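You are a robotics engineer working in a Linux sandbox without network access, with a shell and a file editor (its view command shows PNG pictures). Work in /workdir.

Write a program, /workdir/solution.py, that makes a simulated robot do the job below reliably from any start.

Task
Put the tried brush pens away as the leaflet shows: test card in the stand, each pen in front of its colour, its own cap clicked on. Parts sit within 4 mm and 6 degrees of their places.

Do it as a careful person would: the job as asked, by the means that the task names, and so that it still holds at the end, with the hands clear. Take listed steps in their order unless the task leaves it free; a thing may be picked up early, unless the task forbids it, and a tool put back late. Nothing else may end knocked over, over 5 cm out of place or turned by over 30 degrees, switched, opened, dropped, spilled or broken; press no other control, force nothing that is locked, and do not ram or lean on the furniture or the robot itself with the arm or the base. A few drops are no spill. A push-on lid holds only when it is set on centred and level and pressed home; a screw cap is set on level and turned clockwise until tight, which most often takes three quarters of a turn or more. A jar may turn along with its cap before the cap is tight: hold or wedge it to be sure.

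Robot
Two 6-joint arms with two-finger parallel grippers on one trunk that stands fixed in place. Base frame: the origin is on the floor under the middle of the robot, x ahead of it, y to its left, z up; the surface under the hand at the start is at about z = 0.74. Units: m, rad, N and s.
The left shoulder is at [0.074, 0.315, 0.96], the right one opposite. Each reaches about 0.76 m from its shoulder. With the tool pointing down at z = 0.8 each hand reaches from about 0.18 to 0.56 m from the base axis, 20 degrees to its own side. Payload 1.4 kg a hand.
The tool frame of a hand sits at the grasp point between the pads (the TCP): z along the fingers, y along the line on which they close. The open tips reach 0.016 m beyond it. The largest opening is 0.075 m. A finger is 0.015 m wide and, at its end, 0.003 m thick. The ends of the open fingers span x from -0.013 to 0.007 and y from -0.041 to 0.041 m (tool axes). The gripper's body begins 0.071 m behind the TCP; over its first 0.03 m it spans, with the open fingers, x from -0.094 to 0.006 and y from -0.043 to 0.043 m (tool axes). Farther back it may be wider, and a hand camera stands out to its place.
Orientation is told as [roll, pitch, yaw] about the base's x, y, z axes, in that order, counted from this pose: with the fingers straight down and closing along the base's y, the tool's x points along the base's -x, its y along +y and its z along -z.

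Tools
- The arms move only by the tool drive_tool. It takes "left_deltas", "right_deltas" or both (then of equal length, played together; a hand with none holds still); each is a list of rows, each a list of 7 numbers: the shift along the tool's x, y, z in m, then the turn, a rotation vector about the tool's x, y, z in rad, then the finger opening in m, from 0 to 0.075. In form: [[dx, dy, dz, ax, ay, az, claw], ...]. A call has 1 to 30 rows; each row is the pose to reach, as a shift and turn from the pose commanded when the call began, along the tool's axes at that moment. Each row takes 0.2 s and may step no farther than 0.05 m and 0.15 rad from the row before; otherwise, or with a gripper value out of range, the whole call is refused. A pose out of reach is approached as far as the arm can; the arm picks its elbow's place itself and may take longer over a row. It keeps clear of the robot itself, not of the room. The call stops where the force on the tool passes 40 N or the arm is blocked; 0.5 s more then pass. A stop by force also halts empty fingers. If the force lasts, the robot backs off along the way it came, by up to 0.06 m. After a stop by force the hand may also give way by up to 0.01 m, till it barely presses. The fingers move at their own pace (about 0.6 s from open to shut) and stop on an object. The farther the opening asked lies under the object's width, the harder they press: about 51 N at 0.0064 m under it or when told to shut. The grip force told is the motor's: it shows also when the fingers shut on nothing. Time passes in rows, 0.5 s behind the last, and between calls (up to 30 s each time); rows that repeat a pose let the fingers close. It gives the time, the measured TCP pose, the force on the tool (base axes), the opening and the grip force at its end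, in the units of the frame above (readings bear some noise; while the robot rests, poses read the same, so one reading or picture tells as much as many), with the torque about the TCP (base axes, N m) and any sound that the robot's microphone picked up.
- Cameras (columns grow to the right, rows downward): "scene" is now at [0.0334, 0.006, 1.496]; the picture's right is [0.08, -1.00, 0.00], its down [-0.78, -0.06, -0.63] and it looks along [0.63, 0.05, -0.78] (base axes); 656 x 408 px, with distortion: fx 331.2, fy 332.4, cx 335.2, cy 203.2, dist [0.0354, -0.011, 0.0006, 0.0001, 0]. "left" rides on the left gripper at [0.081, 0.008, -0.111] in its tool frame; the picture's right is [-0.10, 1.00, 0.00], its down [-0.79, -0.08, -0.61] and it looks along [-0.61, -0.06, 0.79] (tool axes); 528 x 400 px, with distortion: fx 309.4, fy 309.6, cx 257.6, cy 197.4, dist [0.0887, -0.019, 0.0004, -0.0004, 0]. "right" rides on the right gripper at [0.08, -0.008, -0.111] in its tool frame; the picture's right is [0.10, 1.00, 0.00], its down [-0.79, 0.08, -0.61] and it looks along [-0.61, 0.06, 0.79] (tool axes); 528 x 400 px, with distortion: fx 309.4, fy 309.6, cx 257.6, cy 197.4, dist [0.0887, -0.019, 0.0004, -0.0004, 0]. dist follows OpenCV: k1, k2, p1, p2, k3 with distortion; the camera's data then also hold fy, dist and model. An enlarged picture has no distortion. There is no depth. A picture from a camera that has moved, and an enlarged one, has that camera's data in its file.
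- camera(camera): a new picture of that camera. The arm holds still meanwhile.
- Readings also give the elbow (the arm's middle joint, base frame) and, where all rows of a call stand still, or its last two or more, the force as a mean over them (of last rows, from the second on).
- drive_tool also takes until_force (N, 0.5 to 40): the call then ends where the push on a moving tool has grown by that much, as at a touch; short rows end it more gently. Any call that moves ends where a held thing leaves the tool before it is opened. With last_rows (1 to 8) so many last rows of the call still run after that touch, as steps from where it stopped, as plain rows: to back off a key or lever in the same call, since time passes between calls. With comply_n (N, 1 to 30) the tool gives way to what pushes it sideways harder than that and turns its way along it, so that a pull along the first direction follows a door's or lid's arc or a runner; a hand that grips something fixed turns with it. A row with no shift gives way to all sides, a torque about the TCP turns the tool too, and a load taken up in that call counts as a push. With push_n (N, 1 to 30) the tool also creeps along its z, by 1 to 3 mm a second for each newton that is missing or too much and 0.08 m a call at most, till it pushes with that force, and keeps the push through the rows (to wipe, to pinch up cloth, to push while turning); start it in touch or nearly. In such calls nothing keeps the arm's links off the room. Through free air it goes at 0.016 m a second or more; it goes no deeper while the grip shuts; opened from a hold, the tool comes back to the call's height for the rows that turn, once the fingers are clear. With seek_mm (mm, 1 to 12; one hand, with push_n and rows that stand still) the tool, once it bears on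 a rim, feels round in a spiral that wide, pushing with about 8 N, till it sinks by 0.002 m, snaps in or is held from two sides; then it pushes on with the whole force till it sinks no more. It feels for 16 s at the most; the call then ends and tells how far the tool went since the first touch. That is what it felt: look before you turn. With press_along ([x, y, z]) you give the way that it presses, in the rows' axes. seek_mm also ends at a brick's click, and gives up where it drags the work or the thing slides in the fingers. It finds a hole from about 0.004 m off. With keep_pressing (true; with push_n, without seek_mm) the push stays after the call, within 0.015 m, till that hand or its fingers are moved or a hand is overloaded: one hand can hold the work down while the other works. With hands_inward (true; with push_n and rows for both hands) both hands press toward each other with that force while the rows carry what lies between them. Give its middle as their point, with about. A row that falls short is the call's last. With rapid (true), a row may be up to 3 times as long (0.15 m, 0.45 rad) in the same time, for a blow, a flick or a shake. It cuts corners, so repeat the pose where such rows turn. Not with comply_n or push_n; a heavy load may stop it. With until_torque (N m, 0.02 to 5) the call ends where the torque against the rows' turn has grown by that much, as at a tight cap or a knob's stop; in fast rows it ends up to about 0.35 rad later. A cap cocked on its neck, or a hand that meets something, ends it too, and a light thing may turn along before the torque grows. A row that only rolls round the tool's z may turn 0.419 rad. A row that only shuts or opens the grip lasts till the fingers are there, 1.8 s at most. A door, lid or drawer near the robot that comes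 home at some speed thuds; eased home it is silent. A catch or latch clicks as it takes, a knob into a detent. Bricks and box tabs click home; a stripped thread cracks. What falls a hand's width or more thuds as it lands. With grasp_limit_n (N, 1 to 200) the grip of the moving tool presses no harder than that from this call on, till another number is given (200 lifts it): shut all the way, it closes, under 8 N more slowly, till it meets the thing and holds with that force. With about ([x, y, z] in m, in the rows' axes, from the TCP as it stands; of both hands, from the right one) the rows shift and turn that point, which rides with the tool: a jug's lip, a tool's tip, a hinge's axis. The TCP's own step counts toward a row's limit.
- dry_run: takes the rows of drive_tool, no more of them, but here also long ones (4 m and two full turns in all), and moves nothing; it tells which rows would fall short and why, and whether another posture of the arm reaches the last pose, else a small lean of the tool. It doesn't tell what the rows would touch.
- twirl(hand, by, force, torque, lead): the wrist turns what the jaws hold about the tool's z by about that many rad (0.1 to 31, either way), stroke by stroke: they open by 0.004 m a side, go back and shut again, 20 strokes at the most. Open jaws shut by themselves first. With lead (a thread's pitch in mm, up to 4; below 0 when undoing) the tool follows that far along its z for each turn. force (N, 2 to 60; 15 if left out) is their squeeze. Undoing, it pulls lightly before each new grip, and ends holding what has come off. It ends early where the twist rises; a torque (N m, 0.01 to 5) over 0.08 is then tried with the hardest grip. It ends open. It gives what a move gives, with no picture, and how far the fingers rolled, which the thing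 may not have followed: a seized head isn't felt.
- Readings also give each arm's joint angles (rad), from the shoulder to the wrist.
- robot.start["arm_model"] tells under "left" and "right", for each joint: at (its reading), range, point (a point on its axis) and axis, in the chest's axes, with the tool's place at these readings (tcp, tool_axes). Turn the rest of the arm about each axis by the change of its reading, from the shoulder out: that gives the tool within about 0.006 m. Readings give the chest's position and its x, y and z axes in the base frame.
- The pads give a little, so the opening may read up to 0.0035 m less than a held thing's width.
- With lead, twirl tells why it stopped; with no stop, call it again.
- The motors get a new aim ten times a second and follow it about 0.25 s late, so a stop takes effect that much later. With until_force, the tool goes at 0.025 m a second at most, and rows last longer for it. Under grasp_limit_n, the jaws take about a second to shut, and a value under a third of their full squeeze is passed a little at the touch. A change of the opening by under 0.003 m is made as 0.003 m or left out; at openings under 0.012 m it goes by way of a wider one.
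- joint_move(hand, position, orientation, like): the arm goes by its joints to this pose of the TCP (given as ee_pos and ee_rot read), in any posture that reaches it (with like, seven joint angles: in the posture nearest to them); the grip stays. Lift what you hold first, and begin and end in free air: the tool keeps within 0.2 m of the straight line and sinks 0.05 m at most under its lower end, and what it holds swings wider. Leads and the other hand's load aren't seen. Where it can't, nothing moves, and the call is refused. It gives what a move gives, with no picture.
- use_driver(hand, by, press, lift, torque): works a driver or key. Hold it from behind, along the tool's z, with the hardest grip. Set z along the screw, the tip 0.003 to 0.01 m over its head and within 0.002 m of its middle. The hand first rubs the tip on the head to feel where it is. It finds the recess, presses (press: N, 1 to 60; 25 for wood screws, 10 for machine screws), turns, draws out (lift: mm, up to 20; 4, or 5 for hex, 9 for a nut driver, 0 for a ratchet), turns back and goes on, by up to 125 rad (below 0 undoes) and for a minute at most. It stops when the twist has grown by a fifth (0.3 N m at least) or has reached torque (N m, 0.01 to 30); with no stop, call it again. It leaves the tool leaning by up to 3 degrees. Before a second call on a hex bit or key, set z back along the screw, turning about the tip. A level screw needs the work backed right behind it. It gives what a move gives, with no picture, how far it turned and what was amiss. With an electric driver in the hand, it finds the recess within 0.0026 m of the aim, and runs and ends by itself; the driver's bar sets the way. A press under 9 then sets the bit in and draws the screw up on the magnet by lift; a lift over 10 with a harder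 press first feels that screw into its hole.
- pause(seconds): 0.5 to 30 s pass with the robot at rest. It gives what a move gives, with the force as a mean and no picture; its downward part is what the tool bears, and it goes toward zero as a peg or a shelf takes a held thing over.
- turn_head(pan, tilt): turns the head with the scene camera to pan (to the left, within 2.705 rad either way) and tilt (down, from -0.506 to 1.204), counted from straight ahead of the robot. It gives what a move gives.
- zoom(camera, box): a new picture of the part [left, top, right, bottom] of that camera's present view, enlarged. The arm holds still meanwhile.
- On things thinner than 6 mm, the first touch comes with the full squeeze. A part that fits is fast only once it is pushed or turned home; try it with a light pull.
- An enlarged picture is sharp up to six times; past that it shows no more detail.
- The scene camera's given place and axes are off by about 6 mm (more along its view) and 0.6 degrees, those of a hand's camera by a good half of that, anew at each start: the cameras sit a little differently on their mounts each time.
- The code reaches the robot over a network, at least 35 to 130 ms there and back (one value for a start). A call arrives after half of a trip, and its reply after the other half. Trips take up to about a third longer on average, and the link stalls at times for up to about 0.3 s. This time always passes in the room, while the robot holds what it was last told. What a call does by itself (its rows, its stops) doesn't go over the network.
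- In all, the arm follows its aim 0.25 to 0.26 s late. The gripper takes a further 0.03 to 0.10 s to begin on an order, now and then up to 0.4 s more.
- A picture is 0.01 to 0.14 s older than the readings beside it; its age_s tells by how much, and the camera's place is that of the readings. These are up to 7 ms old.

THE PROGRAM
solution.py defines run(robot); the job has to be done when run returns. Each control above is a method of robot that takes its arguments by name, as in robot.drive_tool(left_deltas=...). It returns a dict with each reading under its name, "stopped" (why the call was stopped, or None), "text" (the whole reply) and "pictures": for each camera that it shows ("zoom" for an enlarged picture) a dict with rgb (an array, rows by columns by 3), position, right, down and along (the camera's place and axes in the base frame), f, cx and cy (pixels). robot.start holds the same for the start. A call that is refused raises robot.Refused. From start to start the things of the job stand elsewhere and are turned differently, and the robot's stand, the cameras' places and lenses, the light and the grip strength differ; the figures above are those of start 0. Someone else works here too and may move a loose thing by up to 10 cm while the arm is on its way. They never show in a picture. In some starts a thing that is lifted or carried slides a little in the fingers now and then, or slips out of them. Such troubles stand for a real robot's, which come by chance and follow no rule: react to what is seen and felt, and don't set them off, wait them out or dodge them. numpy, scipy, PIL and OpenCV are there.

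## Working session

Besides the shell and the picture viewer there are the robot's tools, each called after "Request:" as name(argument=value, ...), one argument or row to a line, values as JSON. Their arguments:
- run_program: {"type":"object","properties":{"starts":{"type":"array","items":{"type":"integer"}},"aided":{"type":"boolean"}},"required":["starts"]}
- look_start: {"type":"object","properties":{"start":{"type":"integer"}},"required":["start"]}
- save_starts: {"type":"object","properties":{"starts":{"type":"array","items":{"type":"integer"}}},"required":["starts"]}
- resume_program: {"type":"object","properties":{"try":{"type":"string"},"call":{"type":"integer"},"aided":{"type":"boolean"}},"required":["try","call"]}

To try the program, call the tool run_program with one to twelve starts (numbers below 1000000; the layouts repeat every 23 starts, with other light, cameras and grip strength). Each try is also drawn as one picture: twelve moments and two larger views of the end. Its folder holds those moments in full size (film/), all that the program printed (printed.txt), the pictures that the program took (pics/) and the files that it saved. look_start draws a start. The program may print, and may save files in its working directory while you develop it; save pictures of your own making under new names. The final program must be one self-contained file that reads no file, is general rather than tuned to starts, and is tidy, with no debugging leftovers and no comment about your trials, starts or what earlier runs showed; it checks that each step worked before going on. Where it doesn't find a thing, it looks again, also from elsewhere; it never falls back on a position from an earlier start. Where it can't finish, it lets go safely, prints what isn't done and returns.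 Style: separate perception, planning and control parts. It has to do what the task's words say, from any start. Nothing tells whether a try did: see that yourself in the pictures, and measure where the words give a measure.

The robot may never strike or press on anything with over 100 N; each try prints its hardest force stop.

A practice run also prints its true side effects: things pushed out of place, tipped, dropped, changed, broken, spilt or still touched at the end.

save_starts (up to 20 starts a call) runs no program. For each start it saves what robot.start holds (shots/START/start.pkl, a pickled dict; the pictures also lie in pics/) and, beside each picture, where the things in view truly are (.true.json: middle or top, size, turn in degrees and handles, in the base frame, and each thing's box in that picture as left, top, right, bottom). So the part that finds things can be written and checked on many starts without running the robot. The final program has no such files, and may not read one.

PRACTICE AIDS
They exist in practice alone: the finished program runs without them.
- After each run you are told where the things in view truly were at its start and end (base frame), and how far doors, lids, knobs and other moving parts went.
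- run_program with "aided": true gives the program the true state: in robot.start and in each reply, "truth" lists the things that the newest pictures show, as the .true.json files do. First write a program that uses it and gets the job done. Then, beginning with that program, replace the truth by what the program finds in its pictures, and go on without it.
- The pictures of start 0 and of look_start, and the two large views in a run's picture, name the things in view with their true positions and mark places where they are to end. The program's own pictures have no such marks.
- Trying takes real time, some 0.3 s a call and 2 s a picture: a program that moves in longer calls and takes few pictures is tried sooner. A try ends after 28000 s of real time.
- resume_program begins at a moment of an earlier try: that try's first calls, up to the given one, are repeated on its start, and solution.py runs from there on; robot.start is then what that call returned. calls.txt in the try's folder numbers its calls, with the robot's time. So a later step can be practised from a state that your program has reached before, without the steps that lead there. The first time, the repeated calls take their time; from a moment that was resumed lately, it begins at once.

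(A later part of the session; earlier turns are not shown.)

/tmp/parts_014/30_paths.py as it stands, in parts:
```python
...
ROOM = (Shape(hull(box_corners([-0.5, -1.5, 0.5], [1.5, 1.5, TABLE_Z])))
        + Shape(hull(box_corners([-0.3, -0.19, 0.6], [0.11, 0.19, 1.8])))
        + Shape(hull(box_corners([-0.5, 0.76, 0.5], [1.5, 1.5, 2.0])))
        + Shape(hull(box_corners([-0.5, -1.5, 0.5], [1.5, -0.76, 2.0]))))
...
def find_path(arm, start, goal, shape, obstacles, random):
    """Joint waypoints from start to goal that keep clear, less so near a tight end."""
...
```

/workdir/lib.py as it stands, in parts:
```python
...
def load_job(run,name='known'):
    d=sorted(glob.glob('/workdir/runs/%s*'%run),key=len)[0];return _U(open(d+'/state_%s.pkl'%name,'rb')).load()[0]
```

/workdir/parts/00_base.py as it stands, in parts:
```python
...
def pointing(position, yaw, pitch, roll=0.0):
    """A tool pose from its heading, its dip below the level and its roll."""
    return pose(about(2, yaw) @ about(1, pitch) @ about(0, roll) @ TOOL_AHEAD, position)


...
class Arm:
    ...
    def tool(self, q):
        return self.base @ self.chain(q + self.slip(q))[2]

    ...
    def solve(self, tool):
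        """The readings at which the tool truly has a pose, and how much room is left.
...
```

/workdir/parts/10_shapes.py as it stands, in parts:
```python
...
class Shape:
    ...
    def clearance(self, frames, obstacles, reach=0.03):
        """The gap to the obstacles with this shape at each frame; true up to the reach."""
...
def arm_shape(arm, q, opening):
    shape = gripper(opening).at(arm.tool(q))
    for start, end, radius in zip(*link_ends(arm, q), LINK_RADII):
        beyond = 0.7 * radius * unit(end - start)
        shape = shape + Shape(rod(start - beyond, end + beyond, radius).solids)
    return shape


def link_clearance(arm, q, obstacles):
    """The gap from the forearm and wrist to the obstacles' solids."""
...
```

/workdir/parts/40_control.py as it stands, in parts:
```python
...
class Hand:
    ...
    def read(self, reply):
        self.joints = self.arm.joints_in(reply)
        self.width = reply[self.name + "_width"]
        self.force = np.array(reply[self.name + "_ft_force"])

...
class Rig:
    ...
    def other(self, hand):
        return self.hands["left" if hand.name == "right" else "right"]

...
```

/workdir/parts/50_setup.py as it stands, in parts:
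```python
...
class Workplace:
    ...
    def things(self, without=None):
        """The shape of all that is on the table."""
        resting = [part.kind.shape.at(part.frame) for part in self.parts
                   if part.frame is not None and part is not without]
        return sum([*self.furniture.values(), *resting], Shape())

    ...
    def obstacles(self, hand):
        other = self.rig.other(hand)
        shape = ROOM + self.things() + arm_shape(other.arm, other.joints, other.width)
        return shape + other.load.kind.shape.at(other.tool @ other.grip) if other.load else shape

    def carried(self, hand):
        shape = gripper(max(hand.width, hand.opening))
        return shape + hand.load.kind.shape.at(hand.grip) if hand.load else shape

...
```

Request:
run_program(
  starts=[0,5,7,10,13,21],
  aided=true,
)

```text
start 0: the program ran to its end; ended at 1665 s after 803 calls; force stops 0; side effects: none; picture: runs/018_start0/film.png
truly, at the start (base frame, m): pen test card middle [0.577, -0.154, 0.808], turned -85.0 degrees; red brush pen middle [0.553, 0.522, 0.76], turned -92.0 degrees; orange brush pen middle [0.547, 0.363, 0.76], turned -92.0 degrees; yellow brush pen middle [0.55, 0.443, 0.76], turned -92.0 degrees; green brush pen middle [0.554, 0.562, 0.76], turned -92.0 degrees; blue brush pen middle [0.548, 0.403, 0.76], turned -92.0 degrees; purple brush pen middle [0.551, 0.482, 0.76], turned -92.0 degrees; red pen cap middle [0.358, -0.084, 0.77], turned -128.0 degrees; orange pen cap middle [0.424, -0.062, 0.755], turned 123.0 degrees; yellow pen cap middle [0.389, -0.045, 0.77], turned -128.0 degrees; green pen cap middle [0.398, -0.115, 0.77], turned -128.0 degrees; blue pen cap middle [0.42, -0.005, 0.77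], turned -128.0 degrees; purple pen cap middle [0.459, -0.036, 0.77], turned -128.0 degrees; notched pen rest middle [0.533, 0.463, 0.749], turned -92.0 degrees; wooden peg board middle [0.409, -0.06, 0.75], turned -128.0 degrees
truly, at the end (base frame, m): pen test card middle [0.576, 0.129, 0.813], turned -90.0 degrees; red brush pen middle [0.533, 0.234, 0.817], turned -122.0 degrees; orange brush pen middle [0.532, 0.192, 0.817], turned -170.0 degrees; yellow brush pen middle [0.532, 0.15, 0.817], turned -145.0 degrees; green brush pen middle [0.532, 0.108, 0.817], turned -169.0 degrees; blue brush pen middle [0.532, 0.066, 0.817], turned -144.0 degrees; purple brush pen middle [0.532, 0.025, 0.817], turned -64.0 degrees; red pen cap middle [0.533, 0.234, 0.87], turned -177.0 degrees; orange pen cap middle [0.408, -0.039, 0.756], turned 134.0 degrees; yellow pen cap middle [0.532, 0.15, 0.87], turned -114.0 degrees; green pen cap middle [0.532, 0.108, 0.87], turned 6.0 degrees; blue pen cap middle [0.532, 0.066, 0.87], turned 126.0 degrees; purple pen cap middle [0.532, 0.025, 0.87], turned -143.0 degrees; notched pen rest middle [0.533, 0.461, 0.749], turned -92.0 degrees
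Not done: the orange cap is not in its place (the left hand's fingers have met something).

start 5: the program ran to its end; ended at 1435 s after 735 calls; force stops 0; side effects: none; picture: runs/018_start5/film.png
truly, at the start (base frame, m): pen test card middle [0.74, -0.35, 0.808], turned -85.0 degrees; red brush pen middle [0.578, 0.38, 0.76], turned -79.0 degrees; orange brush pen middle [0.61, 0.223, 0.76], turned -79.0 degrees; yellow brush pen middle [0.594, 0.302, 0.76], turned -79.0 degrees; green brush pen middle [0.57, 0.42, 0.76], turned -79.0 degrees; blue brush pen middle [0.602, 0.263, 0.76], turned -79.0 degrees; purple brush pen middle [0.586, 0.341, 0.76], turned -79.0 degrees; red pen cap middle [0.492, -0.204, 0.756], turned -55.0 degrees; orange pen cap middle [0.531, -0.161, 0.77], turned -90.0 degrees; yellow pen cap middle [0.481, -0.161, 0.77], turned -90.0 degrees; green pen cap middle [0.531, -0.211, 0.77], turned -90.0 degrees; blue pen cap middle [0.475, -0.095, 0.756], turned -91.0 degrees; purple pen cap middle [0.521, -0.097, 0.756], turned -22.0 degrees; notched pen rest middle [0.572, 0.318, 0.749], turned -79.0 degrees
truly, at the end (base frame, m): pen test card middle [0.74, -0.35, 0.808], turned -85.0 degrees; red brush pen middle [0.632, 0.085, 0.817], turned -171.0 degrees; orange brush pen middle [0.632, 0.044, 0.817], turned -170.0 degrees; yellow brush pen middle [0.632, 0.001, 0.817], turned 174.0 degrees; green brush pen middle [0.632, -0.041, 0.817], turned 176.0 degrees; blue brush pen middle [0.632, -0.083, 0.817], turned -169.0 degrees; purple brush pen middle [0.633, -0.124, 0.817], turned 178.0 degrees; red pen cap middle [0.632, 0.085, 0.87], turned -34.0 degrees; orange pen cap middle [0.632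, 0.044, 0.87], turned -45.0 degrees; yellow pen cap middle [0.632, 0.001, 0.87], turned -61.0 degrees; green pen cap middle [0.632, -0.041, 0.87], turned -165.0 degrees; blue pen cap middle [0.632, -0.083, 0.87], turned 118.0 degrees; purple pen cap middle [0.633, -0.124, 0.87], turned -30.0 degrees
Not done: the card is not in its place (the card is not in the right hand).

start 7: the program ran to its end; ended at 1100 s after 577 calls; force stops 0; side effects: brush purple on the floor; picture: runs/018_start7/film.png
truly, at the start (base frame, m): pen test card middle [0.62, -0.354, 0.808], turned -109.0 degrees; red brush pen middle [0.493, 0.3, 0.76], turned -70.0 degrees; orange brush pen middle [0.549, 0.15, 0.76], turned -70.0 degrees; yellow brush pen middle [0.521, 0.225, 0.76], turned -70.0 degrees; green brush pen middle [0.48, 0.338, 0.76], turned -70.0 degrees; blue brush pen middle [0.535, 0.188, 0.76], turned -70.0 degrees; purple brush pen middle [0.507, 0.263, 0.76], turned -70.0 degrees; red pen cap middle [0.37, -0.273, 0.756], turned -133.0 degrees; orange pen cap middle [0.447, -0.219, 0.77], turned -103.0 degrees; yellow pen cap middle [0.398, -0.208, 0.77], turned -103.0 degrees; green pen cap middle [0.488, -0.394, 0.748], turned -161.0 degrees; blue pen cap middle [0.409, -0.159, 0.77], turned -103.0 degrees; purple pen cap middle [0.458, -0.17, 0.77], turned -103.0 degrees; wooden peg board middle [0.423, -0.214, 0.75], turned -103.0 degrees; pink pen stand middle [0.55, -0.07, 0.76], turned -90.0 degrees; notched pen rest middle [0.497, 0.238, 0.749], turned -70.0 degrees
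truly, at the end (base frame, m): pen test card middle [0.58, -0.071, 0.813], turned -90.0 degrees; red brush pen middle [0.532, 0.035, 0.817], turned -169.0 degrees; orange brush pen middle [0.533, -0.007, 0.817], turned -154.0 degrees; yellow brush pen middle [0.524, 0.218, 0.76], turned -70.0 degrees; green brush pen middle [0.532, -0.091, 0.817], turned 168.0 degrees; blue brush pen middle [0.532, -0.133, 0.817], turned 114.0 degrees; purple brush pen middle [0.073, 0.625, 0.007], turned -44.0 degrees; red pen cap middle [0.532, 0.035, 0.87], turned -89.0 degrees; orange pen cap middle [0.533, -0.007, 0.87], turned -103.0 degrees; yellow pen cap middle [0.396, -0.208, 0.77], turned -102.0 degrees; green pen cap middle [0.532, -0.091, 0.87], turned 69.0 degrees; blue pen cap middle [0.532, -0.133, 0.87], turned 108.0 degrees; purple pen cap middle [0.455, -0.169, 0.77], turned -102.0 degrees; wooden peg board middle [0.42, -0.213, 0.75], turned -102.0 degrees
Not done: the yellow pen is not in its place (no clear way for the left hand).
Not done: the purple pen is not in its place (no clear way for the left hand).
Not done: the yellow cap is not in its place (not begun).
Not done: the purple cap is not in its place (not begun).

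start 10: the program ran to its end; ended at 1184 s after 549 calls; force stops 0; side effects: none; picture: runs/018_start10/film.png
truly, at the start (base frame, m): pen test card middle [0.798, -0.316, 0.808], turned -118.0 degrees; red brush pen middle [0.571, 0.382, 0.76], turned -98.0 degrees; orange brush pen middle [0.549, 0.224, 0.76], turned -98.0 degrees; yellow brush pen middle [0.56, 0.303, 0.76], turned -98.0 degrees; green brush pen middle [0.577, 0.422, 0.76], turned -98.0 degrees; blue brush pen middle [0.555, 0.263, 0.76], turned -98.0 degrees; purple brush pen middle [0.566, 0.343, 0.76], turned -98.0 degrees; red pen cap middle [0.458, -0.268, 0.755], turned -129.0 degrees; orange pen cap middle [0.544, -0.297, 0.755], turned -67.0 degrees; yellow pen cap middle [0.489, -0.246, 0.77], turned -121.0 degrees; green pen cap middle [0.517, -0.325, 0.755], turned 178.0 degrees; blue pen cap middle [0.515, -0.204, 0.77], turned -121.0 degrees; purple pen cap middle [0.558, -0.23, 0.77], turned -121.0 degrees; notched pen rest middle [0.545, 0.325, 0.749], turned -98.0 degrees; wooden peg board middle [0.511, -0.259, 0.75], turned -121.0 degrees
truly, at the end (base frame, m): pen test card middle [0.626, -0.02, 0.813], turned -90.0 degrees; red brush pen middle [0.582, 0.086, 0.817], turned -140.0 degrees; orange brush pen middle [0.582, 0.043, 0.817], turned -168.0 degrees; yellow brush pen middle [0.582, 0.001, 0.817], turned -168.0 degrees; green brush pen middle [0.582, -0.041, 0.817], turned -151.0 degrees; blue brush pen middle [0.582, -0.083, 0.817], turned -171.0 degrees; purple brush pen middle [0.582, -0.125, 0.817], turned -154.0 degrees; red pen cap middle [0.582, 0.086, 0.87], turned 59.0 degrees; orange pen cap middle [0.582, 0.043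, 0.87], turned -45.0 degrees; yellow pen cap middle [0.582, 0.001, 0.87], turned 150.0 degrees; green pen cap middle [0.582, -0.041, 0.87], turned 163.0 degrees; blue pen cap middle [0.582, -0.083, 0.87], turned 178.0 degrees; purple pen cap middle [0.582, -0.125, 0.87], turned 179.0 degrees

start 13: the program ran to its end; ended at 1230 s after 605 calls; force stops 0; side effects: none; picture: runs/018_start13/film.png
truly, at the start (base frame, m): pen test card middle [0.684, -0.275, 0.808], turned -83.0 degrees; red brush pen middle [0.516, 0.321, 0.76], turned -79.0 degrees; orange brush pen middle [0.548, 0.164, 0.76], turned -79.0 degrees; yellow brush pen middle [0.532, 0.242, 0.76], turned -79.0 degrees; green brush pen middle [0.508, 0.36, 0.76], turned -79.0 degrees; blue brush pen middle [0.54, 0.203, 0.76], turned -79.0 degrees; purple brush pen middle [0.524, 0.282, 0.76], turned -79.0 degrees; red pen cap middle [0.413, -0.39, 0.77], turned -57.0 degrees; orange pen cap middle [0.427, -0.321, 0.77], turned -57.0 degrees; yellow pen cap middle [0.358, -0.343, 0.756], turned -171.0 degrees; green pen cap middle [0.455, -0.362, 0.77], turned -57.0 degrees; blue pen cap middle [0.358, -0.306, 0.77], turned -57.0 degrees; purple pen cap middle [0.4, -0.279, 0.77], turned -57.0 degrees; wooden peg board middle [0.406, -0.334, 0.75], turned -57.0 degrees; pink pen stand middle [0.55, -0.07, 0.76], turned -90.0 degrees; notched pen rest middle [0.511, 0.259, 0.749], turned -79.0 degrees
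truly, at the end (base frame, m): pen test card middle [0.579, -0.07, 0.813], turned -90.0 degrees; red brush pen middle [0.532, 0.035, 0.817], turned -140.0 degrees; orange brush pen middle [0.533, -0.007, 0.817], turned -169.0 degrees; yellow brush pen middle [0.532, -0.049, 0.817], turned -147.0 degrees; green brush pen middle [0.532, -0.091, 0.817], turned -169.0 degrees; blue brush pen middle [0.532, -0.133, 0.817], turned -153.0 degrees; purple brush pen middle [0.532, -0.175, 0.817], turned -51.0 degrees; red pen cap middle [0.532, 0.035, 0.87], turned -147.0 degrees; orange pen cap middle [0.533, -0.007, 0.87], turned -102.0 degrees; yellow pen cap middle [0.532, -0.049, 0.87], turned -28.0 degrees; green pen cap middle [0.532, -0.091, 0.87], turned -177.0 degrees; blue pen cap middle [0.532, -0.133, 0.87], turned -87.0 degrees; purple pen cap middle [0.532, -0.175, 0.87], turned -74.0 degrees; wooden peg board middle [0.404, -0.333, 0.75], turned -57.0 degrees

start 21: the program ran to its end; ended at 885 s after 487 calls; force stops 0; side effects: none; picture: runs/018_start21/film.png
truly, at the start (base frame, m): pen test card middle [0.706, -0.283, 0.808], turned -74.0 degrees; red brush pen middle [0.431, 0.276, 0.76], turned -107.0 degrees; orange brush pen middle [0.386, 0.123, 0.76], turned -107.0 degrees; yellow brush pen middle [0.409, 0.199, 0.76], turned -107.0 degrees; green brush pen middle [0.443, 0.315, 0.76], turned -107.0 degrees; blue brush pen middle [0.397, 0.161, 0.76], turned -107.0 degrees; purple brush pen middle [0.42, 0.238, 0.76], turned -107.0 degrees; red pen cap middle [0.497, -0.292, 0.77], turned -103.0 degrees; orange pen cap middle [0.555, -0.237, 0.756], turned 180.0 degrees; yellow pen cap middle [0.508, -0.243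, 0.77], turned -103.0 degrees; green pen cap middle [0.545, -0.303, 0.77], turned -103.0 degrees; blue pen cap middle [0.52, -0.195, 0.77], turned -103.0 degrees; purple pen cap middle [0.568, -0.206, 0.77], turned -103.0 degrees; notched pen rest middle [0.397, 0.224, 0.749], turned -107.0 degrees; pink pen stand middle [0.55, 0.03, 0.76], turned -90.0 degrees; wooden peg board middle [0.532, -0.249, 0.75], turned -103.0 degrees
truly, at the end (base frame, m): pen test card middle [0.58, 0.031, 0.813], turned -90.0 degrees; red brush pen middle [0.532, 0.135, 0.817], turned -138.0 degrees; orange brush pen middle [0.532, 0.093, 0.817], turned 147.0 degrees; yellow brush pen middle [0.456, 0.197, 0.759], turned -130.0 degrees; green brush pen middle [0.517, 0.301, 0.759], turned -115.0 degrees; blue brush pen middle [0.449, 0.152, 0.76], turned -128.0 degrees; purple brush pen middle [0.522, 0.248, 0.76], turned -128.0 degrees; red pen cap middle [0.532, 0.135, 0.87], turned -118.0 degrees; orange pen cap middle [0.555, -0.235, 0.756], turned 86.0 degrees; yellow pen cap middle [0.508, -0.243, 0.77], turned -103.0 degrees; green pen cap middle [0.545, -0.303, 0.77], turned -103.0 degrees; blue pen cap middle [0.519, -0.194, 0.77], turned -103.0 degrees; purple pen cap middle [0.568, -0.206, 0.77], turned -103.0 degrees; notched pen rest middle [0.471, 0.212, 0.749], turned -128.0 degrees
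Not done: the yellow pen is not in its place (no clear way for the left hand).
Not done: the green pen is not in its place (no clear way for the left hand).
Not done: the blue pen is not in its place (the blue pen is not where it was).
Not done: the purple pen is not in its place (the purple pen is not where it was).
Not done: the orange cap is not in its place (no way to take the orange cap).
Not done: the yellow cap is not in its place (not begun).
Not done: the green cap is not in its place (not begun).
Not done: the blue cap is not in its place (not begun).
Not done: the purple cap is not in its place (not begun).
```

```bash
cd /workdir; for s in 0 5 7 10 13 21; do echo == $s; grep -E "SETBACK|Traceback" runs/018_start$s/notes.txt | cut -c1-110 | awk '{k=$0; sub(/^#[0-9]+ [0-9]+s /,"",k); if(k!=p) print; p=k}'; done
```

```text
== 0
#443 894s SETBACK no way on with the red cap
#639 1308s SETBACK no clear way for the right hand
#653 1347s SETBACK the left hand's fingers have met something
== 5
#82 181s SETBACK the card is not in the right hand
#160 325s SETBACK no steady view of the card
#171 351s SETBACK the card is not in the right hand
== 7
#114 253s SETBACK no clear way for the right hand
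#170 366s SETBACK no steady view of the blue pen
#186 394s SETBACK no clear way for the right hand
#345 667s SETBACK no clear way for the left hand
#457 869s SETBACK no way on with the red cap
== 10
== 13
#81 179s SETBACK the left hand's fingers have met something
#291 590s SETBACK no clear way for the right hand
#501 1012s SETBACK no steady view of the blue cap
== 21
#235 496s SETBACK no steady view of the red pen
#318 673s SETBACK no clear way for the left hand
#353 728s SETBACK the blue pen is not where it was
#381 762s SETBACK the purple pen is not where it was
#455 875s SETBACK no way to take the orange cap
```

View /workdir/runs/018_start10/film.png

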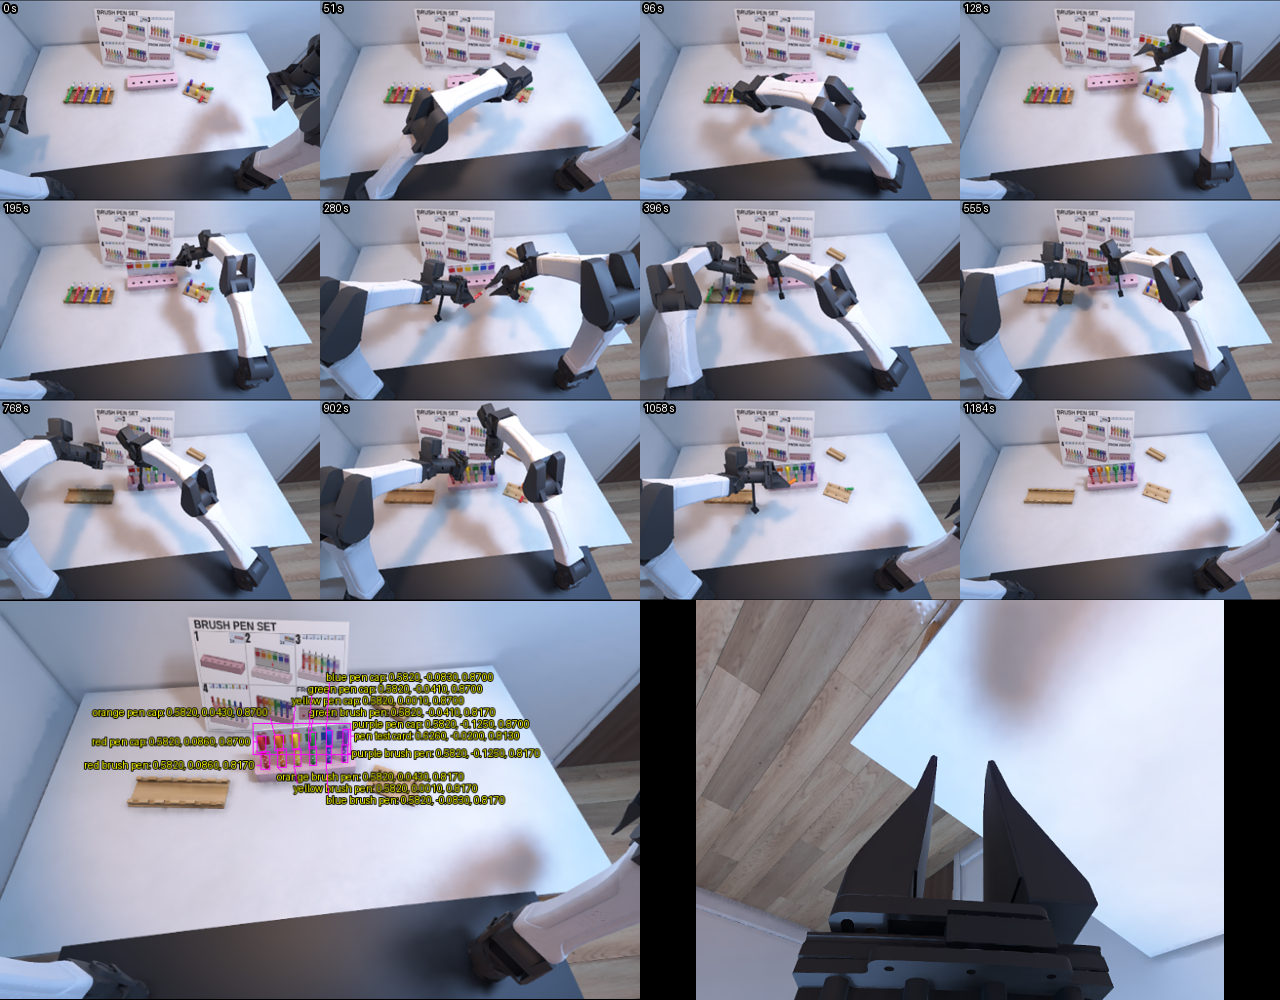

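```bash
cd /workdir; sed -n '/^#7[0-9] /,/^#175 /p' runs/018_start5/notes.txt | cut -c1-170 | head -40; echo; grep -n "" runs/018_start7/notes.txt | sed -n '/#10[0-9] /,/#118 /p' | cut -c1-170; echo ...;  awk -F'[# ]' '$2>=318 && $2<=375' runs/018_start7/notes.txt | cut -c1-170
```

```text
#73 161s stand [-0.  -0.  -0.2]
#78 170s   seen True (array([ 0. , -0.2,  0. ]), 'err[ 0 -1  0] tilt 2.6/2')
#78 170s pick card right 10.83 y115 z115 a-75.0 f+1 0.075 dip 16
#80 175s   close_in right miss [ 0.3 -0.   0.7]
#82 181s SETBACK the card is not in the right hand
#86 189s stand [0.  0.  0.1]
#93 198s   seen True (array([ 0.4, -0.1, -0. ]), 'err[ 0 -1  0] tilt 2.5/2')
#93 198s pick card right 11.38 y113 z85 a-60.0 f+1 0.075 dip 31
#95 204s   close_in right miss [1.2 0.4 0.8]
#97 210s SETBACK the card is not in the right hand
#100 217s stand [-0. -0. -0.]
#107 226s   seen True (array([-0.1, -0.1,  0. ]), 'err[ 0 -1  0] tilt 2.6/2')
#107 226s pick card right 11.74 y113 z50 a-60.0 f+1 0.075 dip 31
#110 234s   close_in right miss [ 3.  -0.1  2.5]
#112 240s SETBACK the card is not in the right hand
#114 244s DONE card False ([0.74, -0.35, 0.808], 2)
#116 249s stand [ 0.  0. -0.]
#123 258s   seen True (array([ 0.5, -0.2, -0. ]), 'err[ 0 -1  0] tilt 2.5/2')
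#123 258s pick card right 12.19 y115 z115 a-65.0 f+1 0.075 dip 26
#126 265s   close_in right miss [1.6 0.1 1.1]
#128 272s SETBACK the card is not in the right hand
#131 278s stand [ 0. -0. -0.]
#138 287s   seen True (array([-0.1, -0.1,  0. ]), 'err[ 0 -1  0] tilt 2.6/2')
#138 287s pick card right 14.26 y115 z115 a-75.0 f+1 0.075 dip 16
#141 295s   close_in right miss [ 0.8 -0.2  2. ]
#143 301s SETBACK the card is not in the right hand
#147 310s stand [-0. -0. -0.]
#154 318s   seen True (array([ 0.4, -0.2,  0. ]), 'err[ 0 -1  0] tilt 2.6/2')
#156 321s   seen True (array([-0.5,  0. ,  0.1]), 'err[ 0 -1  0] tilt 2.6/2')
#158 323s   seen True (array([ 0.5, -0.1, -0. ]), 'err[ 0 -1  0] tilt 2.7/2')
#160 325s   seen True (array([-0.4,  0.1,  0. ]), 'err[ 0 -1  0] tilt 2.7/2')
#160 325s SETBACK no steady view of the card
#160 325s DONE card False ([0.74, -0.35, 0.808], 2)
#162 330s stand [-0.  0.  0.]
#167 339s   seen True (array([-0.1,  0. ,  0. ]), 'err[ 0 -1  0] tilt 2.7/2')
#167 339s pick card right 14.70 y113 z50 a-60.0 f+1 0.075 dip 31
#169 344s   close_in right miss [-0.2 -1.4 -0.2]
#171 351s SETBACK the card is not in the right hand
#175 360s stand [-0. -0. -0.]

25:#103 234s   sight s0.3:94/94 l0.3:87/87 1 [-1.4  0.  -0.  -0.9  0.5 -1.4] err[1 0 1] tilt 4.8/5
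26:#103 234s   depths 3 [ 6.2 -9.8] [-4.9 -0.1 -0.5]
27:#106 238s   sight s0.3:96/96 l0.3:95/95 1 [ 0.3  0.4  0.3  0.7 -0.1  1.3] err[0 0 1] tilt 3.0/3
28:#106 238s   depths 3 [ 9.5 11.6] [ 0.4  0.8 -1.3]
29:#111 246s   through [0.58, -0.071, 0.813] 2 [ 4.5 -0.4 -0.5]
30:#113 248s DONE card True ([0.58, -0.071, 0.813], 2)
31:#113 248s state card
32:#114 253s SETBACK no clear way for the right hand
33:#114 253s SETBACK no clear way for the right hand
34:#114 253s SETBACK no clear way for the right hand
35:#114 253s DONE red pen False ([0.493, 0.3, 0.76], 90)
36:#114 253s SETBACK no clear way for the right hand
37:#114 253s SETBACK no clear way for the right hand
38:#114 253s SETBACK no clear way for the right hand
39:#114 253s DONE orange pen False ([0.549, 0.15, 0.76], 90)
40:#114 253s SETBACK no clear way for the right hand
41:#114 253s SETBACK no clear way for the right hand
42:#114 253s SETBACK no clear way for the right hand
43:#114 253s DONE yellow pen False ([0.521, 0.225, 0.76], 90)
44:#114 253s SETBACK no clear way for the right hand
45:#114 253s SETBACK no clear way for the right hand
46:#117 263s stand [ 0.  -0.   1.2]
47:#122 269s   seen True (array([ 1.6, -1.4, -0.6]), 'err[ 3 -2 -1] tilt 90.6/90')
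48:#122 269s pick green pen left 1.36 phi-60 s45 0.032 dip 61
49:#125 277s   close_in left miss [-2.8  0.1 -1.1]
50:#129 281s   grip phi-60 s46 -> phi-60 s45 1 0.95 err[3 0 0] tilt 90.7/90
51:#129 281s hand over left 1.02 phi-150 s82
52:#134 293s   grip phi-60 s45 -> phi-60 s45 1 0.86 err[ 1 -2  1] tilt 82.1/82
53:#136 299s   close_in right miss [ 0.6  0.1 -0.7]
54:#142 304s   grip phi-150 s81 -> phi-150 s82 1 0.80 err[ 0 -1  3] tilt 81.8/82
55:#142 304s mount right 0.00 phi-150 s82
56:#149 322s   sight r0.3:55/73 s0.3:36/69 l0.3:65/82 1 [-1.1  0.   1.1  2.3  6.2 -1.3] err[1 0 2] tilt 0.8/0
57:#152 330s   down [-1.6 -0.3 -2.6] [0.1 1.  0. ] [ 0.4  0.2 -0.1]
58:#155 336s   left ([0.532, -0.092, 0.817], 0)
59:#155 336s DONE green pen True ([0.532, -0.092, 0.817], 0)
60:#159 348s stand [0.  0.  0.1]
61:#164 354s   seen True (array([ 1.5, -2.6,  0. ]), 'err[ 2 -1 -1] tilt 90.7/90')
62:#166 359s   seen True (array([0.2, 1.5, 0.1]), 'err[ 3  0 -1] tilt 90.8/90')
63:#168 363s   seen True (array([-0.1, -1.7, -0.3]), 'err[ 3 -1 -1] tilt 90.7/90')
64:#170 366s   seen True (array([-0.1,  1.2,  0.5]), 'err[ 2  0 -1] tilt 90.8/90')
65:#170 366s SETBACK no steady view of the blue pen
66:#172 370s stand [-0.  -0.  -0.1]
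67:#177 376s   seen True (array([-0.3, -0.6,  0.5]), 'err[ 2 -1  0] tilt 90.8/90')
68:#177 376s pick blue pen left 1.38 phi-60 s45 0.032 dip 61
69:#180 384s   close_in left miss [ 0.6 -0.2 -0.1]
70:#184 388s   grip phi-60 s43 -> phi-60 s42 1 0.89 err[3 0 1] tilt 91.3/91
71:#184 388s hand over left 1.02 phi180 s82
72:#186 394s SETBACK no clear way for the right hand
73:#186 394s hand over left 1.02 phi180 s82
74:#188 401s SETBACK no clear way for the right hand
75:#188 401s hand over left 1.02 phi180 s82
76:#190 406s SETBACK no clear way for the right hand
77:#190 406s hand over left 1.02 phi180 s82
78:#192 412s SETBACK no clear way for the right hand
79:#192 412s hand over left 1.02 phi180 s82
80:#194 418s SETBACK no clear way for the right hand
81:#194 418s DONE blue pen False ([0.393, 0.033, 0.955], 55)
82:#196 424s stand [ 0. -0. -0.]
83:#201 430s   seen True (array([ 0.9, -3.1,  1. ]), 'err[ 2 -1  0] tilt 90.9/90')
84:#201 430s pick purple pen left 1.30 phi-60 s45 0.032 dip 61
85:#203 435s   close_in left miss [1.1 0.6 0. ]
86:#207 440s   grip phi-60 s43 -> phi-60 s41 1 0.90 err[3 0 1] tilt 91.0/90
87:#207 440s hand over left 1.00 phi165 s82
88:#209 447s SETBACK no clear way for the right hand
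89:#209 447s hand over left 1.00 phi165 s82
90:#211 453s SETBACK no clear way for the right hand
91:#211 453s hand over left 1.00 phi165 s82
92:#213 459s SETBACK no clear way for the right hand
93:#213 459s hand over left 1.00 phi165 s82
94:#215 465s SETBACK no clear way for the right hand
95:#215 465s hand over left 1.00 phi165 s82
96:#217 471s SETBACK no clear way for the right hand
97:#217 471s hand over left 1.00 phi165 s82
98:#219 474s SETBACK no clear way for the right hand
99:#219 474s DONE purple pen False ([0.366, 0.039, 0.918], 72)
100:#222 482s stand [-0. -0. -0.]
101:#235 488s   seen True (array([ 2.2, -4.2,  0.1]), 'err[ 4 -1 -1] tilt 90.7/90')
102:#235 488s pick red pen left 1.36 phi-60 s45 0.032 dip 61
103:#237 494s   close_in left miss [ 0.4 -0.1 -0.2]
104:#241 498s   grip phi-60 s43 -> phi-60 s42 1 0.85 err[4 0 0] tilt 90.9/90
105:#241 498s hand over left 1.02 phi-150 s82
106:#246 510s   grip phi-60 s42 -> phi-61 s42 1 0.83 err[ 2 -2  2] tilt 86.0/86
107:#248 516s   close_in right miss [-0.3  0.1  0.2]
108:#254 520s   grip phi-150 s82 -> phi-150 s83 1 0.73 err[ 0 -1  2] tilt 85.9/86
109:#254 520s mount right 0.00 phi-150 s83
110:#259 531s   sight r0.3:60/75 s0.3:44/50 l0.3:66/82 1 [-1.4 -0.6  0.8 -2.6  3.8  1.6] err[0 0 2] tilt 0.3/0
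111:#262 539s   down [-0.1  0.5  0.5] [-1.5  0.1 -4.7] [-3.3 -2.6 -0.6]
112:#265 546s   left ([0.532, 0.035, 0.817], 0)
113:#265 546s DONE red pen True ([0.532, 0.035, 0.817], 0)
114:#268 556s stand [0. 0. 0.]
115:#281 562s seek blue pen 1.54 err[4 1 0] tilt 89.7/90
116:#284 567s   seen True (array([ 2.4, -4.6, -0.5]), 'err[ 3  0 -1] tilt 90.9/90')
117:#284 567s pick orange pen left 1.34 phi-45 s45 0.032 dip 46
118:#286 573s   close_in left miss [ 0.3 -0.4  0.1]
119:#290 577s   grip phi-45 s44 -> phi-37 s55 2 0.73 err[-9 -5 -2] tilt 99.1/90
120:#290 577s hand over left 1.07 phi-135 s82
121:#295 590s   grip phi-37 s55 -> phi-46 s43 2 0.71 err[2 0 1] tilt 90.9/91
122:#295 590s hand over left 1.00 phi-135 s82
123:#300 596s   grip phi-46 s43 -> phi-46 s44 1 0.73 err[2 2 1] tilt 93.4/93
124:#302 602s   close_in right miss [-0.1 -0.6  0.6]
125:#308 607s   grip phi-135 s82 -> phi-135 s80 1 0.72 err[0 2 0] tilt 92.7/93
126:#308 607s mount right 0.00 phi-135 s80
127:#313 618s   sight r0.4:54/74 s0.3:0/0 l0.3:43/75 1 [-0.4  0.8 -3.3 -4.7 13.4  4.6] err[1 0 2] tilt 1.1/0
128:#315 623s   down [-0.5  1.4  0.2] [-0.4  0.7  0.8] [0.8 0.7 0.6]
129:#318 629s   left ([0.533, -0.008, 0.817], 0)
130:#318 629s DONE orange pen True ([0.533, -0.008, 0.817], 0)
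131:#319 634s SETBACK no clear way for the right hand
132:#319 634s SETBACK no clear way for the right hand
133:#319 634s SETBACK no clear way for the right hand
134:#319 634s DONE yellow pen False ([0.524, 0.218, 0.76], 90)
135:#321 641s stand [0.  0.  0.2]
136:#334 648s seek yellow pen 1.77 err[ 1 -1 -1] tilt 90.5/90
137:#337 654s   seen True (array([-0.3,  1.1,  1.1]), 'err[4 2 1] tilt 90.0/90')
138:#339 657s   seen True (array([-0.3, -1.5,  0.7]), 'err[4 0 2] tilt 90.3/90')
139:#339 657s pick blue pen left 0.78 phi-105 s82 0.032 dip 75
140:#341 662s   close_in left miss [-0.3  0.5  0.1]
141:#345 667s   grip phi-105 s83 -> phi-106 s83 1 0.79 err[5 0 1] tilt 89.7/90
142:#345 667s mount left 0.00 phi-106 s83
143:#345 667s SETBACK no clear way for the left hand
144:#345 667s mount left 0.00 phi-106 s83
145:#345 667s SETBACK no clear way for the left hand
146:#345 667s mount left 0.00 phi-106 s83
147:#351 688s   sight l1.8:46/67 s3.9:0/0 r0.3:64/78 1 [-0.9  0.5 -2.3 -1.1  4.8  3.7] err[1 1 1] tilt 0.9/1
148:#354 695s   down [ 1.  -2.   1.9] [ 0.2 -1.3 -0.3] [-0.5  0.   1.3]
149:#357 702s   left ([0.532, -0.133, 0.817], 0)
150:#357 702s DONE blue pen True ([0.532, -0.133, 0.817], 0)
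151:#357 702s SETBACK no clear way for the left hand
152:#357 702s SETBACK no clear way for the left hand
153:#357 702s SETBACK no clear way for the left hand
154:#357 702s DONE purple pen False ([0.073, 0.625, 0.007], 90)
155:#357 702s SETBACK no clear way for the left hand
156:#357 702s SETBACK no clear way for the left hand
157:#357 702s SETBACK no clear way for the left hand
158:#357 702s DONE yellow pen False ([0.524, 0.218, 0.76], 90)
159:#357 702s SETBACK no clear way for the left hand
160:#357 702s SETBACK no clear way for the left hand
161:#357 702s SETBACK no clear way for the left hand
162:#357 702s DONE purple pen False ([0.073, 0.625, 0.007], 90)
163:#357 702s state pen
164:#361 724s stand [-0. -0.  0.]
165:#374 733s   seen True (array([-0. ,  1.7,  0.3]), 'err[0 2 0] tilt 0.4/0')
166:#374 733s pick orange cap right 0.06 phi-135 s41 0.033 dip 45
167:#377 741s   close_in right miss [-0.6 -0.7 -0.2]
168:#381 745s   grip phi-135 s41 -> phi-134 s41 1 0.92 err[0 3 0] tilt 1.5/1
169:#381 745s mount right 0.03 phi-134 s41
170:#386 756s   sight r1.8:38/47 s0.4:14/20 l1.9:34/37 1 [ -0.4  -2.4  -4.2   2.  -12.4  -1.7] err[3 1 3] tilt 0.7/1
171:#389 765s   down [0.2 0.2 1.4] [-1.2  1.  -2.3] [-3.1 -0.6 -0.7]
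172:#391 768s   press 10 [-2.8 -1.1 10.4] [] ([0.531, -0.005, 0.871], 2)
173:#392 769s   press 16 [-2.  -0.3 16.5] ['snap'] ([0.532, -0.006, 0.87], 1)
174:#395 774s   left ([0.533, -0.007, 0.87], 0)
175:#395 774s DONE orange cap True ([0.533, -0.007, 0.87], 0)
176:#398 785s stand [ 0.  -0.  -0.1]
177:#412 794s   seen True (array([-2.1,  1.4,  0.7]), 'err[-1  2  0] tilt 0.3/0')
178:#412 794s pick blue cap right 0.06 phi-135 s41 0.033 dip 45
179:#414 800s   close_in right miss [-0.5  0.6  0.6]
180:#418 805s   grip phi-135 s40 -> phi-134 s40 1 0.96 err[-1  2  1] tilt 0.8/1
181:#418 805s mount right 0.02 phi-134 s40
182:#425 822s   sight r1.4:41/43 s0.4:0/0 l1.8:34/36 1 [-0.1 -0.8 -0.2  0.6 -4.1 -0.5] err[0 0 0] tilt 0.2/1
183:#428 830s   down [1.5 0.6 3.1] [-0.   0.7  1.1] [0.  0.8 0.2]
184:#430 834s   press 10 [-0.1  0.1 11.5] [] ([0.533, -0.133, 0.871], 1)
185:#431 835s   press 16 [ 0.9  0.5 18.3] ['snap'] ([0.532, -0.133, 0.87], 1)
186:#434 840s   left ([0.532, -0.133, 0.87], 0)
187:#434 840s DONE blue cap True ([0.532, -0.133, 0.87], 0)
188:#438 853s stand [0.  0.  0.1]
189:#451 859s   seen True (array([-3.4,  1.2, -0.8]), 'err[0 2 0] tilt 88.2/89')
190:#451 859s pick red cap right 1.34 phi60 s4 0.033 dip 58
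191:#453 864s   close_in right miss [ 0.6 -0.1  0. ]
192:#457 869s   grip phi60 s2 -> phi60 s2 1 0.98 err[0 2 0] tilt 88.4/89
193:#457 869s hand over right 1.02 phi-150 s35
194:#457 869s hand over right 1.02 phi-150 s41
195:#457 869s hand over right 1.02 phi-135 s35
196:#457 869s hand over right 1.02 phi-135 s41
197:#457 869s hand over right 1.02 phi-135 s29
198:#457 869s hand over right 1.02 phi-150 s29
199:#457 869s hand over right 1.07 phi-135 s22
200:#457 869s hand over right 1.09 phi-150 s22
201:#457 869s SETBACK no way on with the red cap
202:#457 869s hand over right 1.02 phi-150 s35
203:#457 869s hand over right 1.02 phi-150 s41
204:#457 869s hand over right 1.02 phi-135 s35
205:#457 869s hand over right 1.02 phi-135 s41
206:#463 886s   grip phi60 s2 -> phi58 s3 1 0.96 err[0 2 1] tilt 81.8/82
207:#465 892s   close_in left miss [-0.6 -0.7  1.1]
208:#471 897s   grip phi-135 s40 -> phi-134 s41 1 0.94 err[ 2 -1 -1] tilt 81.5/82
209:#471 897s mount left 0.03 phi-134 s41
210:#476 908s   sight l1.4:30/43 s0.4:18/20 r2.0:28/35 1 [ -0.8   3.1  -2.7  -1.8 -12.6   1.4] err[3 0 2] tilt 0.6/1
211:#478 914s   down [0.7 0.4 0. ] [ -6.5   9.5 -14.5] [ 0.4  3.4 12.1]
212:#482 917s   sight l0.8:38/42 s0.5:14/22 r2.0:29/32 1 [ 0.4 -1.2  0.7  0.1  6.6  0.1] err[3 0 3] tilt 3.2/4
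213:#484 924s   down [-1.6  0.3 -0.3] [ -7.7   8.2 -23.9] [-3.6  9.1 19.1]
214:#488 927s   sight l0.9:41/43 s0.5:19/22 r2.0:32/38 1 [-0.5 -0.   0.5 -0.4  3.1  0.5] err[3 0 2] tilt 4.1/5
215:#490 934s   down [-1.1  1.  -1.2] [ 0.2 -0.1  1.8] [ 1.8 -1.   0. ]
216:#492 937s   press 10 [-0.4 -0.3 11.7] [] ([0.53, 0.034, 0.871], 2)
217:#493 938s   press 16 [-0.4  1.1 16.9] ['snap'] ([0.53, 0.037, 0.87], 2)
218:#496 944s   left ([0.532, 0.035, 0.87], 0)
219:#496 944s DONE red cap True ([0.532, 0.035, 0.87], 0)
220:#499 954s stand [ 0. -0. -0.]
221:#512 960s   seen True (array([ 1.9,  2.9, -2. ]), 'err[ 2  2 -3] tilt 90.5/90')
222:#512 960s pick green cap right 4.16 phi-90 s35 0.033 dip 89
223:#514 966s   close_in right miss [-1.  -0.2 -1.1]
224:#518 970s   grip phi-90 s35 -> phi-89 s37 1 0.95 err[ 2  0 -1] tilt 91.8/90
225:#518 970s hand over right 2.02 phi45 s4
226:#518 970s hand over right 2.02 phi60 s4
227:#525 990s   grip phi-89 s37 -> phi-89 s37 1 0.85 err[0 1 1] tilt 87.1/86
228:#528 998s   close_in left miss [-1.1 -0.2  2.5]
229:#534 1003s   grip phi60 s5 -> phi59 s4 1 0.95 err[ 2 -2 -2] tilt 86.8/86
230:#534 1003s hand over left 1.02 phi-150 s35
231:#534 1003s hand over left 1.02 phi-150 s41
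232:#534 1003s hand over left 1.02 phi-135 s35
233:#534 1003s hand over left 1.02 phi-135 s41
234:#534 1003s hand over left 1.02 phi-150 s29
235:#534 1003s hand over left 1.05 phi150 s41
236:#541 1024s   grip phi59 s4 -> phi58 s4 1 0.94 err[ 2 -1  0] tilt 83.3/84
237:#544 1032s   close_in right miss [0.6 0.3 1.2]
238:#550 1036s   grip phi150 s41 -> phi151 s40 1 0.90 err[-1 -1  2] tilt 83.0/83
239:#550 1036s mount right 0.04 phi151 s40
240:#557 1057s   sight r0.7:37/39 s0.5:0/0 l0.7:33/35 1 [-1.   0.4  1.4 -0.1  3.5 -0.1] err[0 0 1] tilt 0.4/0
241:#560 1065s   down [1.5 0.7 1.4] [ -8.7   6.1 -13.3] [-1.4  0.6  9.5]
242:#564 1068s   sight r0.7:37/38 s0.5:0/0 l0.7:33/35 1 [-1.5 -0.5  0.   1.1 -3.4  0.6] err[0 0 0] tilt 3.7/4
243:#567 1077s   down [-2.  -1.4 -1.8] [0.6 1.  3. ] [1.  0.4 0.8]
244:#569 1080s   press 10 [ 1.7  1.6 11.3] [] ([0.533, -0.092, 0.871], 0)
245:#570 1082s   press 16 [ 0.6  1.1 18.3] ['snap'] ([0.532, -0.092, 0.87], 0)
246:#573 1086s   left ([0.532, -0.091, 0.87], 0)
247:#573 1086s DONE green cap True ([0.532, -0.091, 0.87], 0)
248:#573 1086s state cap
...
#318 629s   left ([0.533, -0.008, 0.817], 0)
#318 629s DONE orange pen True ([0.533, -0.008, 0.817], 0)
#319 634s SETBACK no clear way for the right hand
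#319 634s SETBACK no clear way for the right hand
#319 634s SETBACK no clear way for the right hand
#319 634s DONE yellow pen False ([0.524, 0.218, 0.76], 90)
#321 641s stand [0.  0.  0.2]
#334 648s seek yellow pen 1.77 err[ 1 -1 -1] tilt 90.5/90
#337 654s   seen True (array([-0.3,  1.1,  1.1]), 'err[4 2 1] tilt 90.0/90')
#339 657s   seen True (array([-0.3, -1.5,  0.7]), 'err[4 0 2] tilt 90.3/90')
#339 657s pick blue pen left 0.78 phi-105 s82 0.032 dip 75
#341 662s   close_in left miss [-0.3  0.5  0.1]
#345 667s   grip phi-105 s83 -> phi-106 s83 1 0.79 err[5 0 1] tilt 89.7/90
#345 667s mount left 0.00 phi-106 s83
#345 667s SETBACK no clear way for the left hand
#345 667s mount left 0.00 phi-106 s83
#345 667s SETBACK no clear way for the left hand
#345 667s mount left 0.00 phi-106 s83
#351 688s   sight l1.8:46/67 s3.9:0/0 r0.3:64/78 1 [-0.9  0.5 -2.3 -1.1  4.8  3.7] err[1 1 1] tilt 0.9/1
#354 695s   down [ 1.  -2.   1.9] [ 0.2 -1.3 -0.3] [-0.5  0.   1.3]
#357 702s   left ([0.532, -0.133, 0.817], 0)
#357 702s DONE blue pen True ([0.532, -0.133, 0.817], 0)
#357 702s SETBACK no clear way for the left hand
#357 702s SETBACK no clear way for the left hand
#357 702s SETBACK no clear way for the left hand
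#357 702s DONE purple pen False ([0.073, 0.625, 0.007], 90)
#357 702s SETBACK no clear way for the left hand
#357 702s SETBACK no clear way for the left hand
#357 702s SETBACK no clear way for the left hand
#357 702s DONE yellow pen False ([0.524, 0.218, 0.76], 90)
#357 702s SETBACK no clear way for the left hand
#357 702s SETBACK no clear way for the left hand
#357 702s SETBACK no clear way for the left hand
#357 702s DONE purple pen False ([0.073, 0.625, 0.007], 90)
#357 702s state pen
#361 724s stand [-0. -0.  0.]
#374 733s   seen True (array([-0. ,  1.7,  0.3]), 'err[0 2 0] tilt 0.4/0')
#374 733s pick orange cap right 0.06 phi-135 s41 0.033 dip 45
```

```bash
cd /workdir; cat > /tmp/a.py <<'E'
exec(open('lib.py').read())
for st,name in (('card','right'),('pen','left')):
    job=load_job('018_start7',st);hand=job.rig.hands[name];arm=hand.arm;side=arm.side
    goal=arm.solve(pointing([0.2, 0.52 * side, 1.0], 0.9 * side, math.pi / 2))[0]
    O=job.obstacles(hand);sh=job.carried(hand);q=np.array([hand.goal,goal])
    print(q,sh.clearance(arm.tool(q),O),link_clearance(arm,q,O),hand.tool[:3,2:].T)
    line=np.linspace(*q,30);print((sh.clearance(arm.tool(line),O)*1e3).round(),(link_clearance(arm,line,O)*1e3).round())
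    for k,o in dict(room=ROOM,things=job.things(),other=arm_shape(job.rig.other(hand).arm,job.rig.other(hand).joints,.03)).items(): print(k,sh.clearance(arm.tool(q),o),link_clearance(arm,q,o))
    ok=0;t=time.time()
    for i in range(10):
        try: find_path(arm,hand.goal,goal,sh,O,job.random);ok+=1
        except Setback: pass
    print(ok,time.time()-t)
E
OMP_NUM_THREADS=1 python3 /tmp/a.py
```

```text
[[ 0.0289  1.3015  0.336   1.473   0.7836 -1.5291]
 [-0.9488  0.1611  1.5787  1.4326 -0.0195 -0.0377]] [0.0013 0.03  ] [0.952 0.952] [[ 0.0212  0.7103 -0.7036]
 [ 0.5767 -0.1947  0.8531]]
[ 1.  4. 23. 30. 30. 30. 30. 30. 30. 30. 30. 30. 30. 30. 30. 30. 30. 30. 30. 30. 30. 30. 30. 30. 30. 30. 30. 30. 30. 30.] [952. 952. 952. 952. 952. 952. 952. 952. 952. 952. 952. 952. 952. 952. 952. 952. 952. 952. 952. 952. 952. 952. 952. 952. 952. 952. 952. 952. 952. 952.]
room [0.03 0.03] [0.952 0.952]
things [0.0013 0.03  ] [0.952 0.952]
other [0.03 0.03] [0.952 0.952]
0 2.6510207653045654
[[-0.9777  0.8206  1.7437 -0.6624  0.7244 -0.2295]
 [ 0.935   0.1282  1.6034  1.3974  0.0653  0.0622]] [0.0285 0.03  ] [0.0225 0.1205] [[ 0.9318 -0.2391 -0.273 ]
 [ 0.4623 -0.1112  0.8474]]
[28. 12.  6. -9. -6. -1. -7. 14. 30. 30. 30. 30. 30. 30. 30. 30. 30. 30. 30. 30. 30. 30. 30. 30. 30. 30. 30. 30. 30. 30.] [ 23.  31.  39.  45.  50.  46.  52.  59.  60.  60.  58.  56.  53.  60.  70.  80.  88.  96. 103. 109. 114. 119. 122. 124. 126. 127. 126. 125. 123. 121.]
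room [0.03 0.03] [0.0225 0.1205]
things [0.0285 0.03  ] [0.952 0.952]
other [0.03 0.03] [0.952 0.952]
1 8.399749755859375
```

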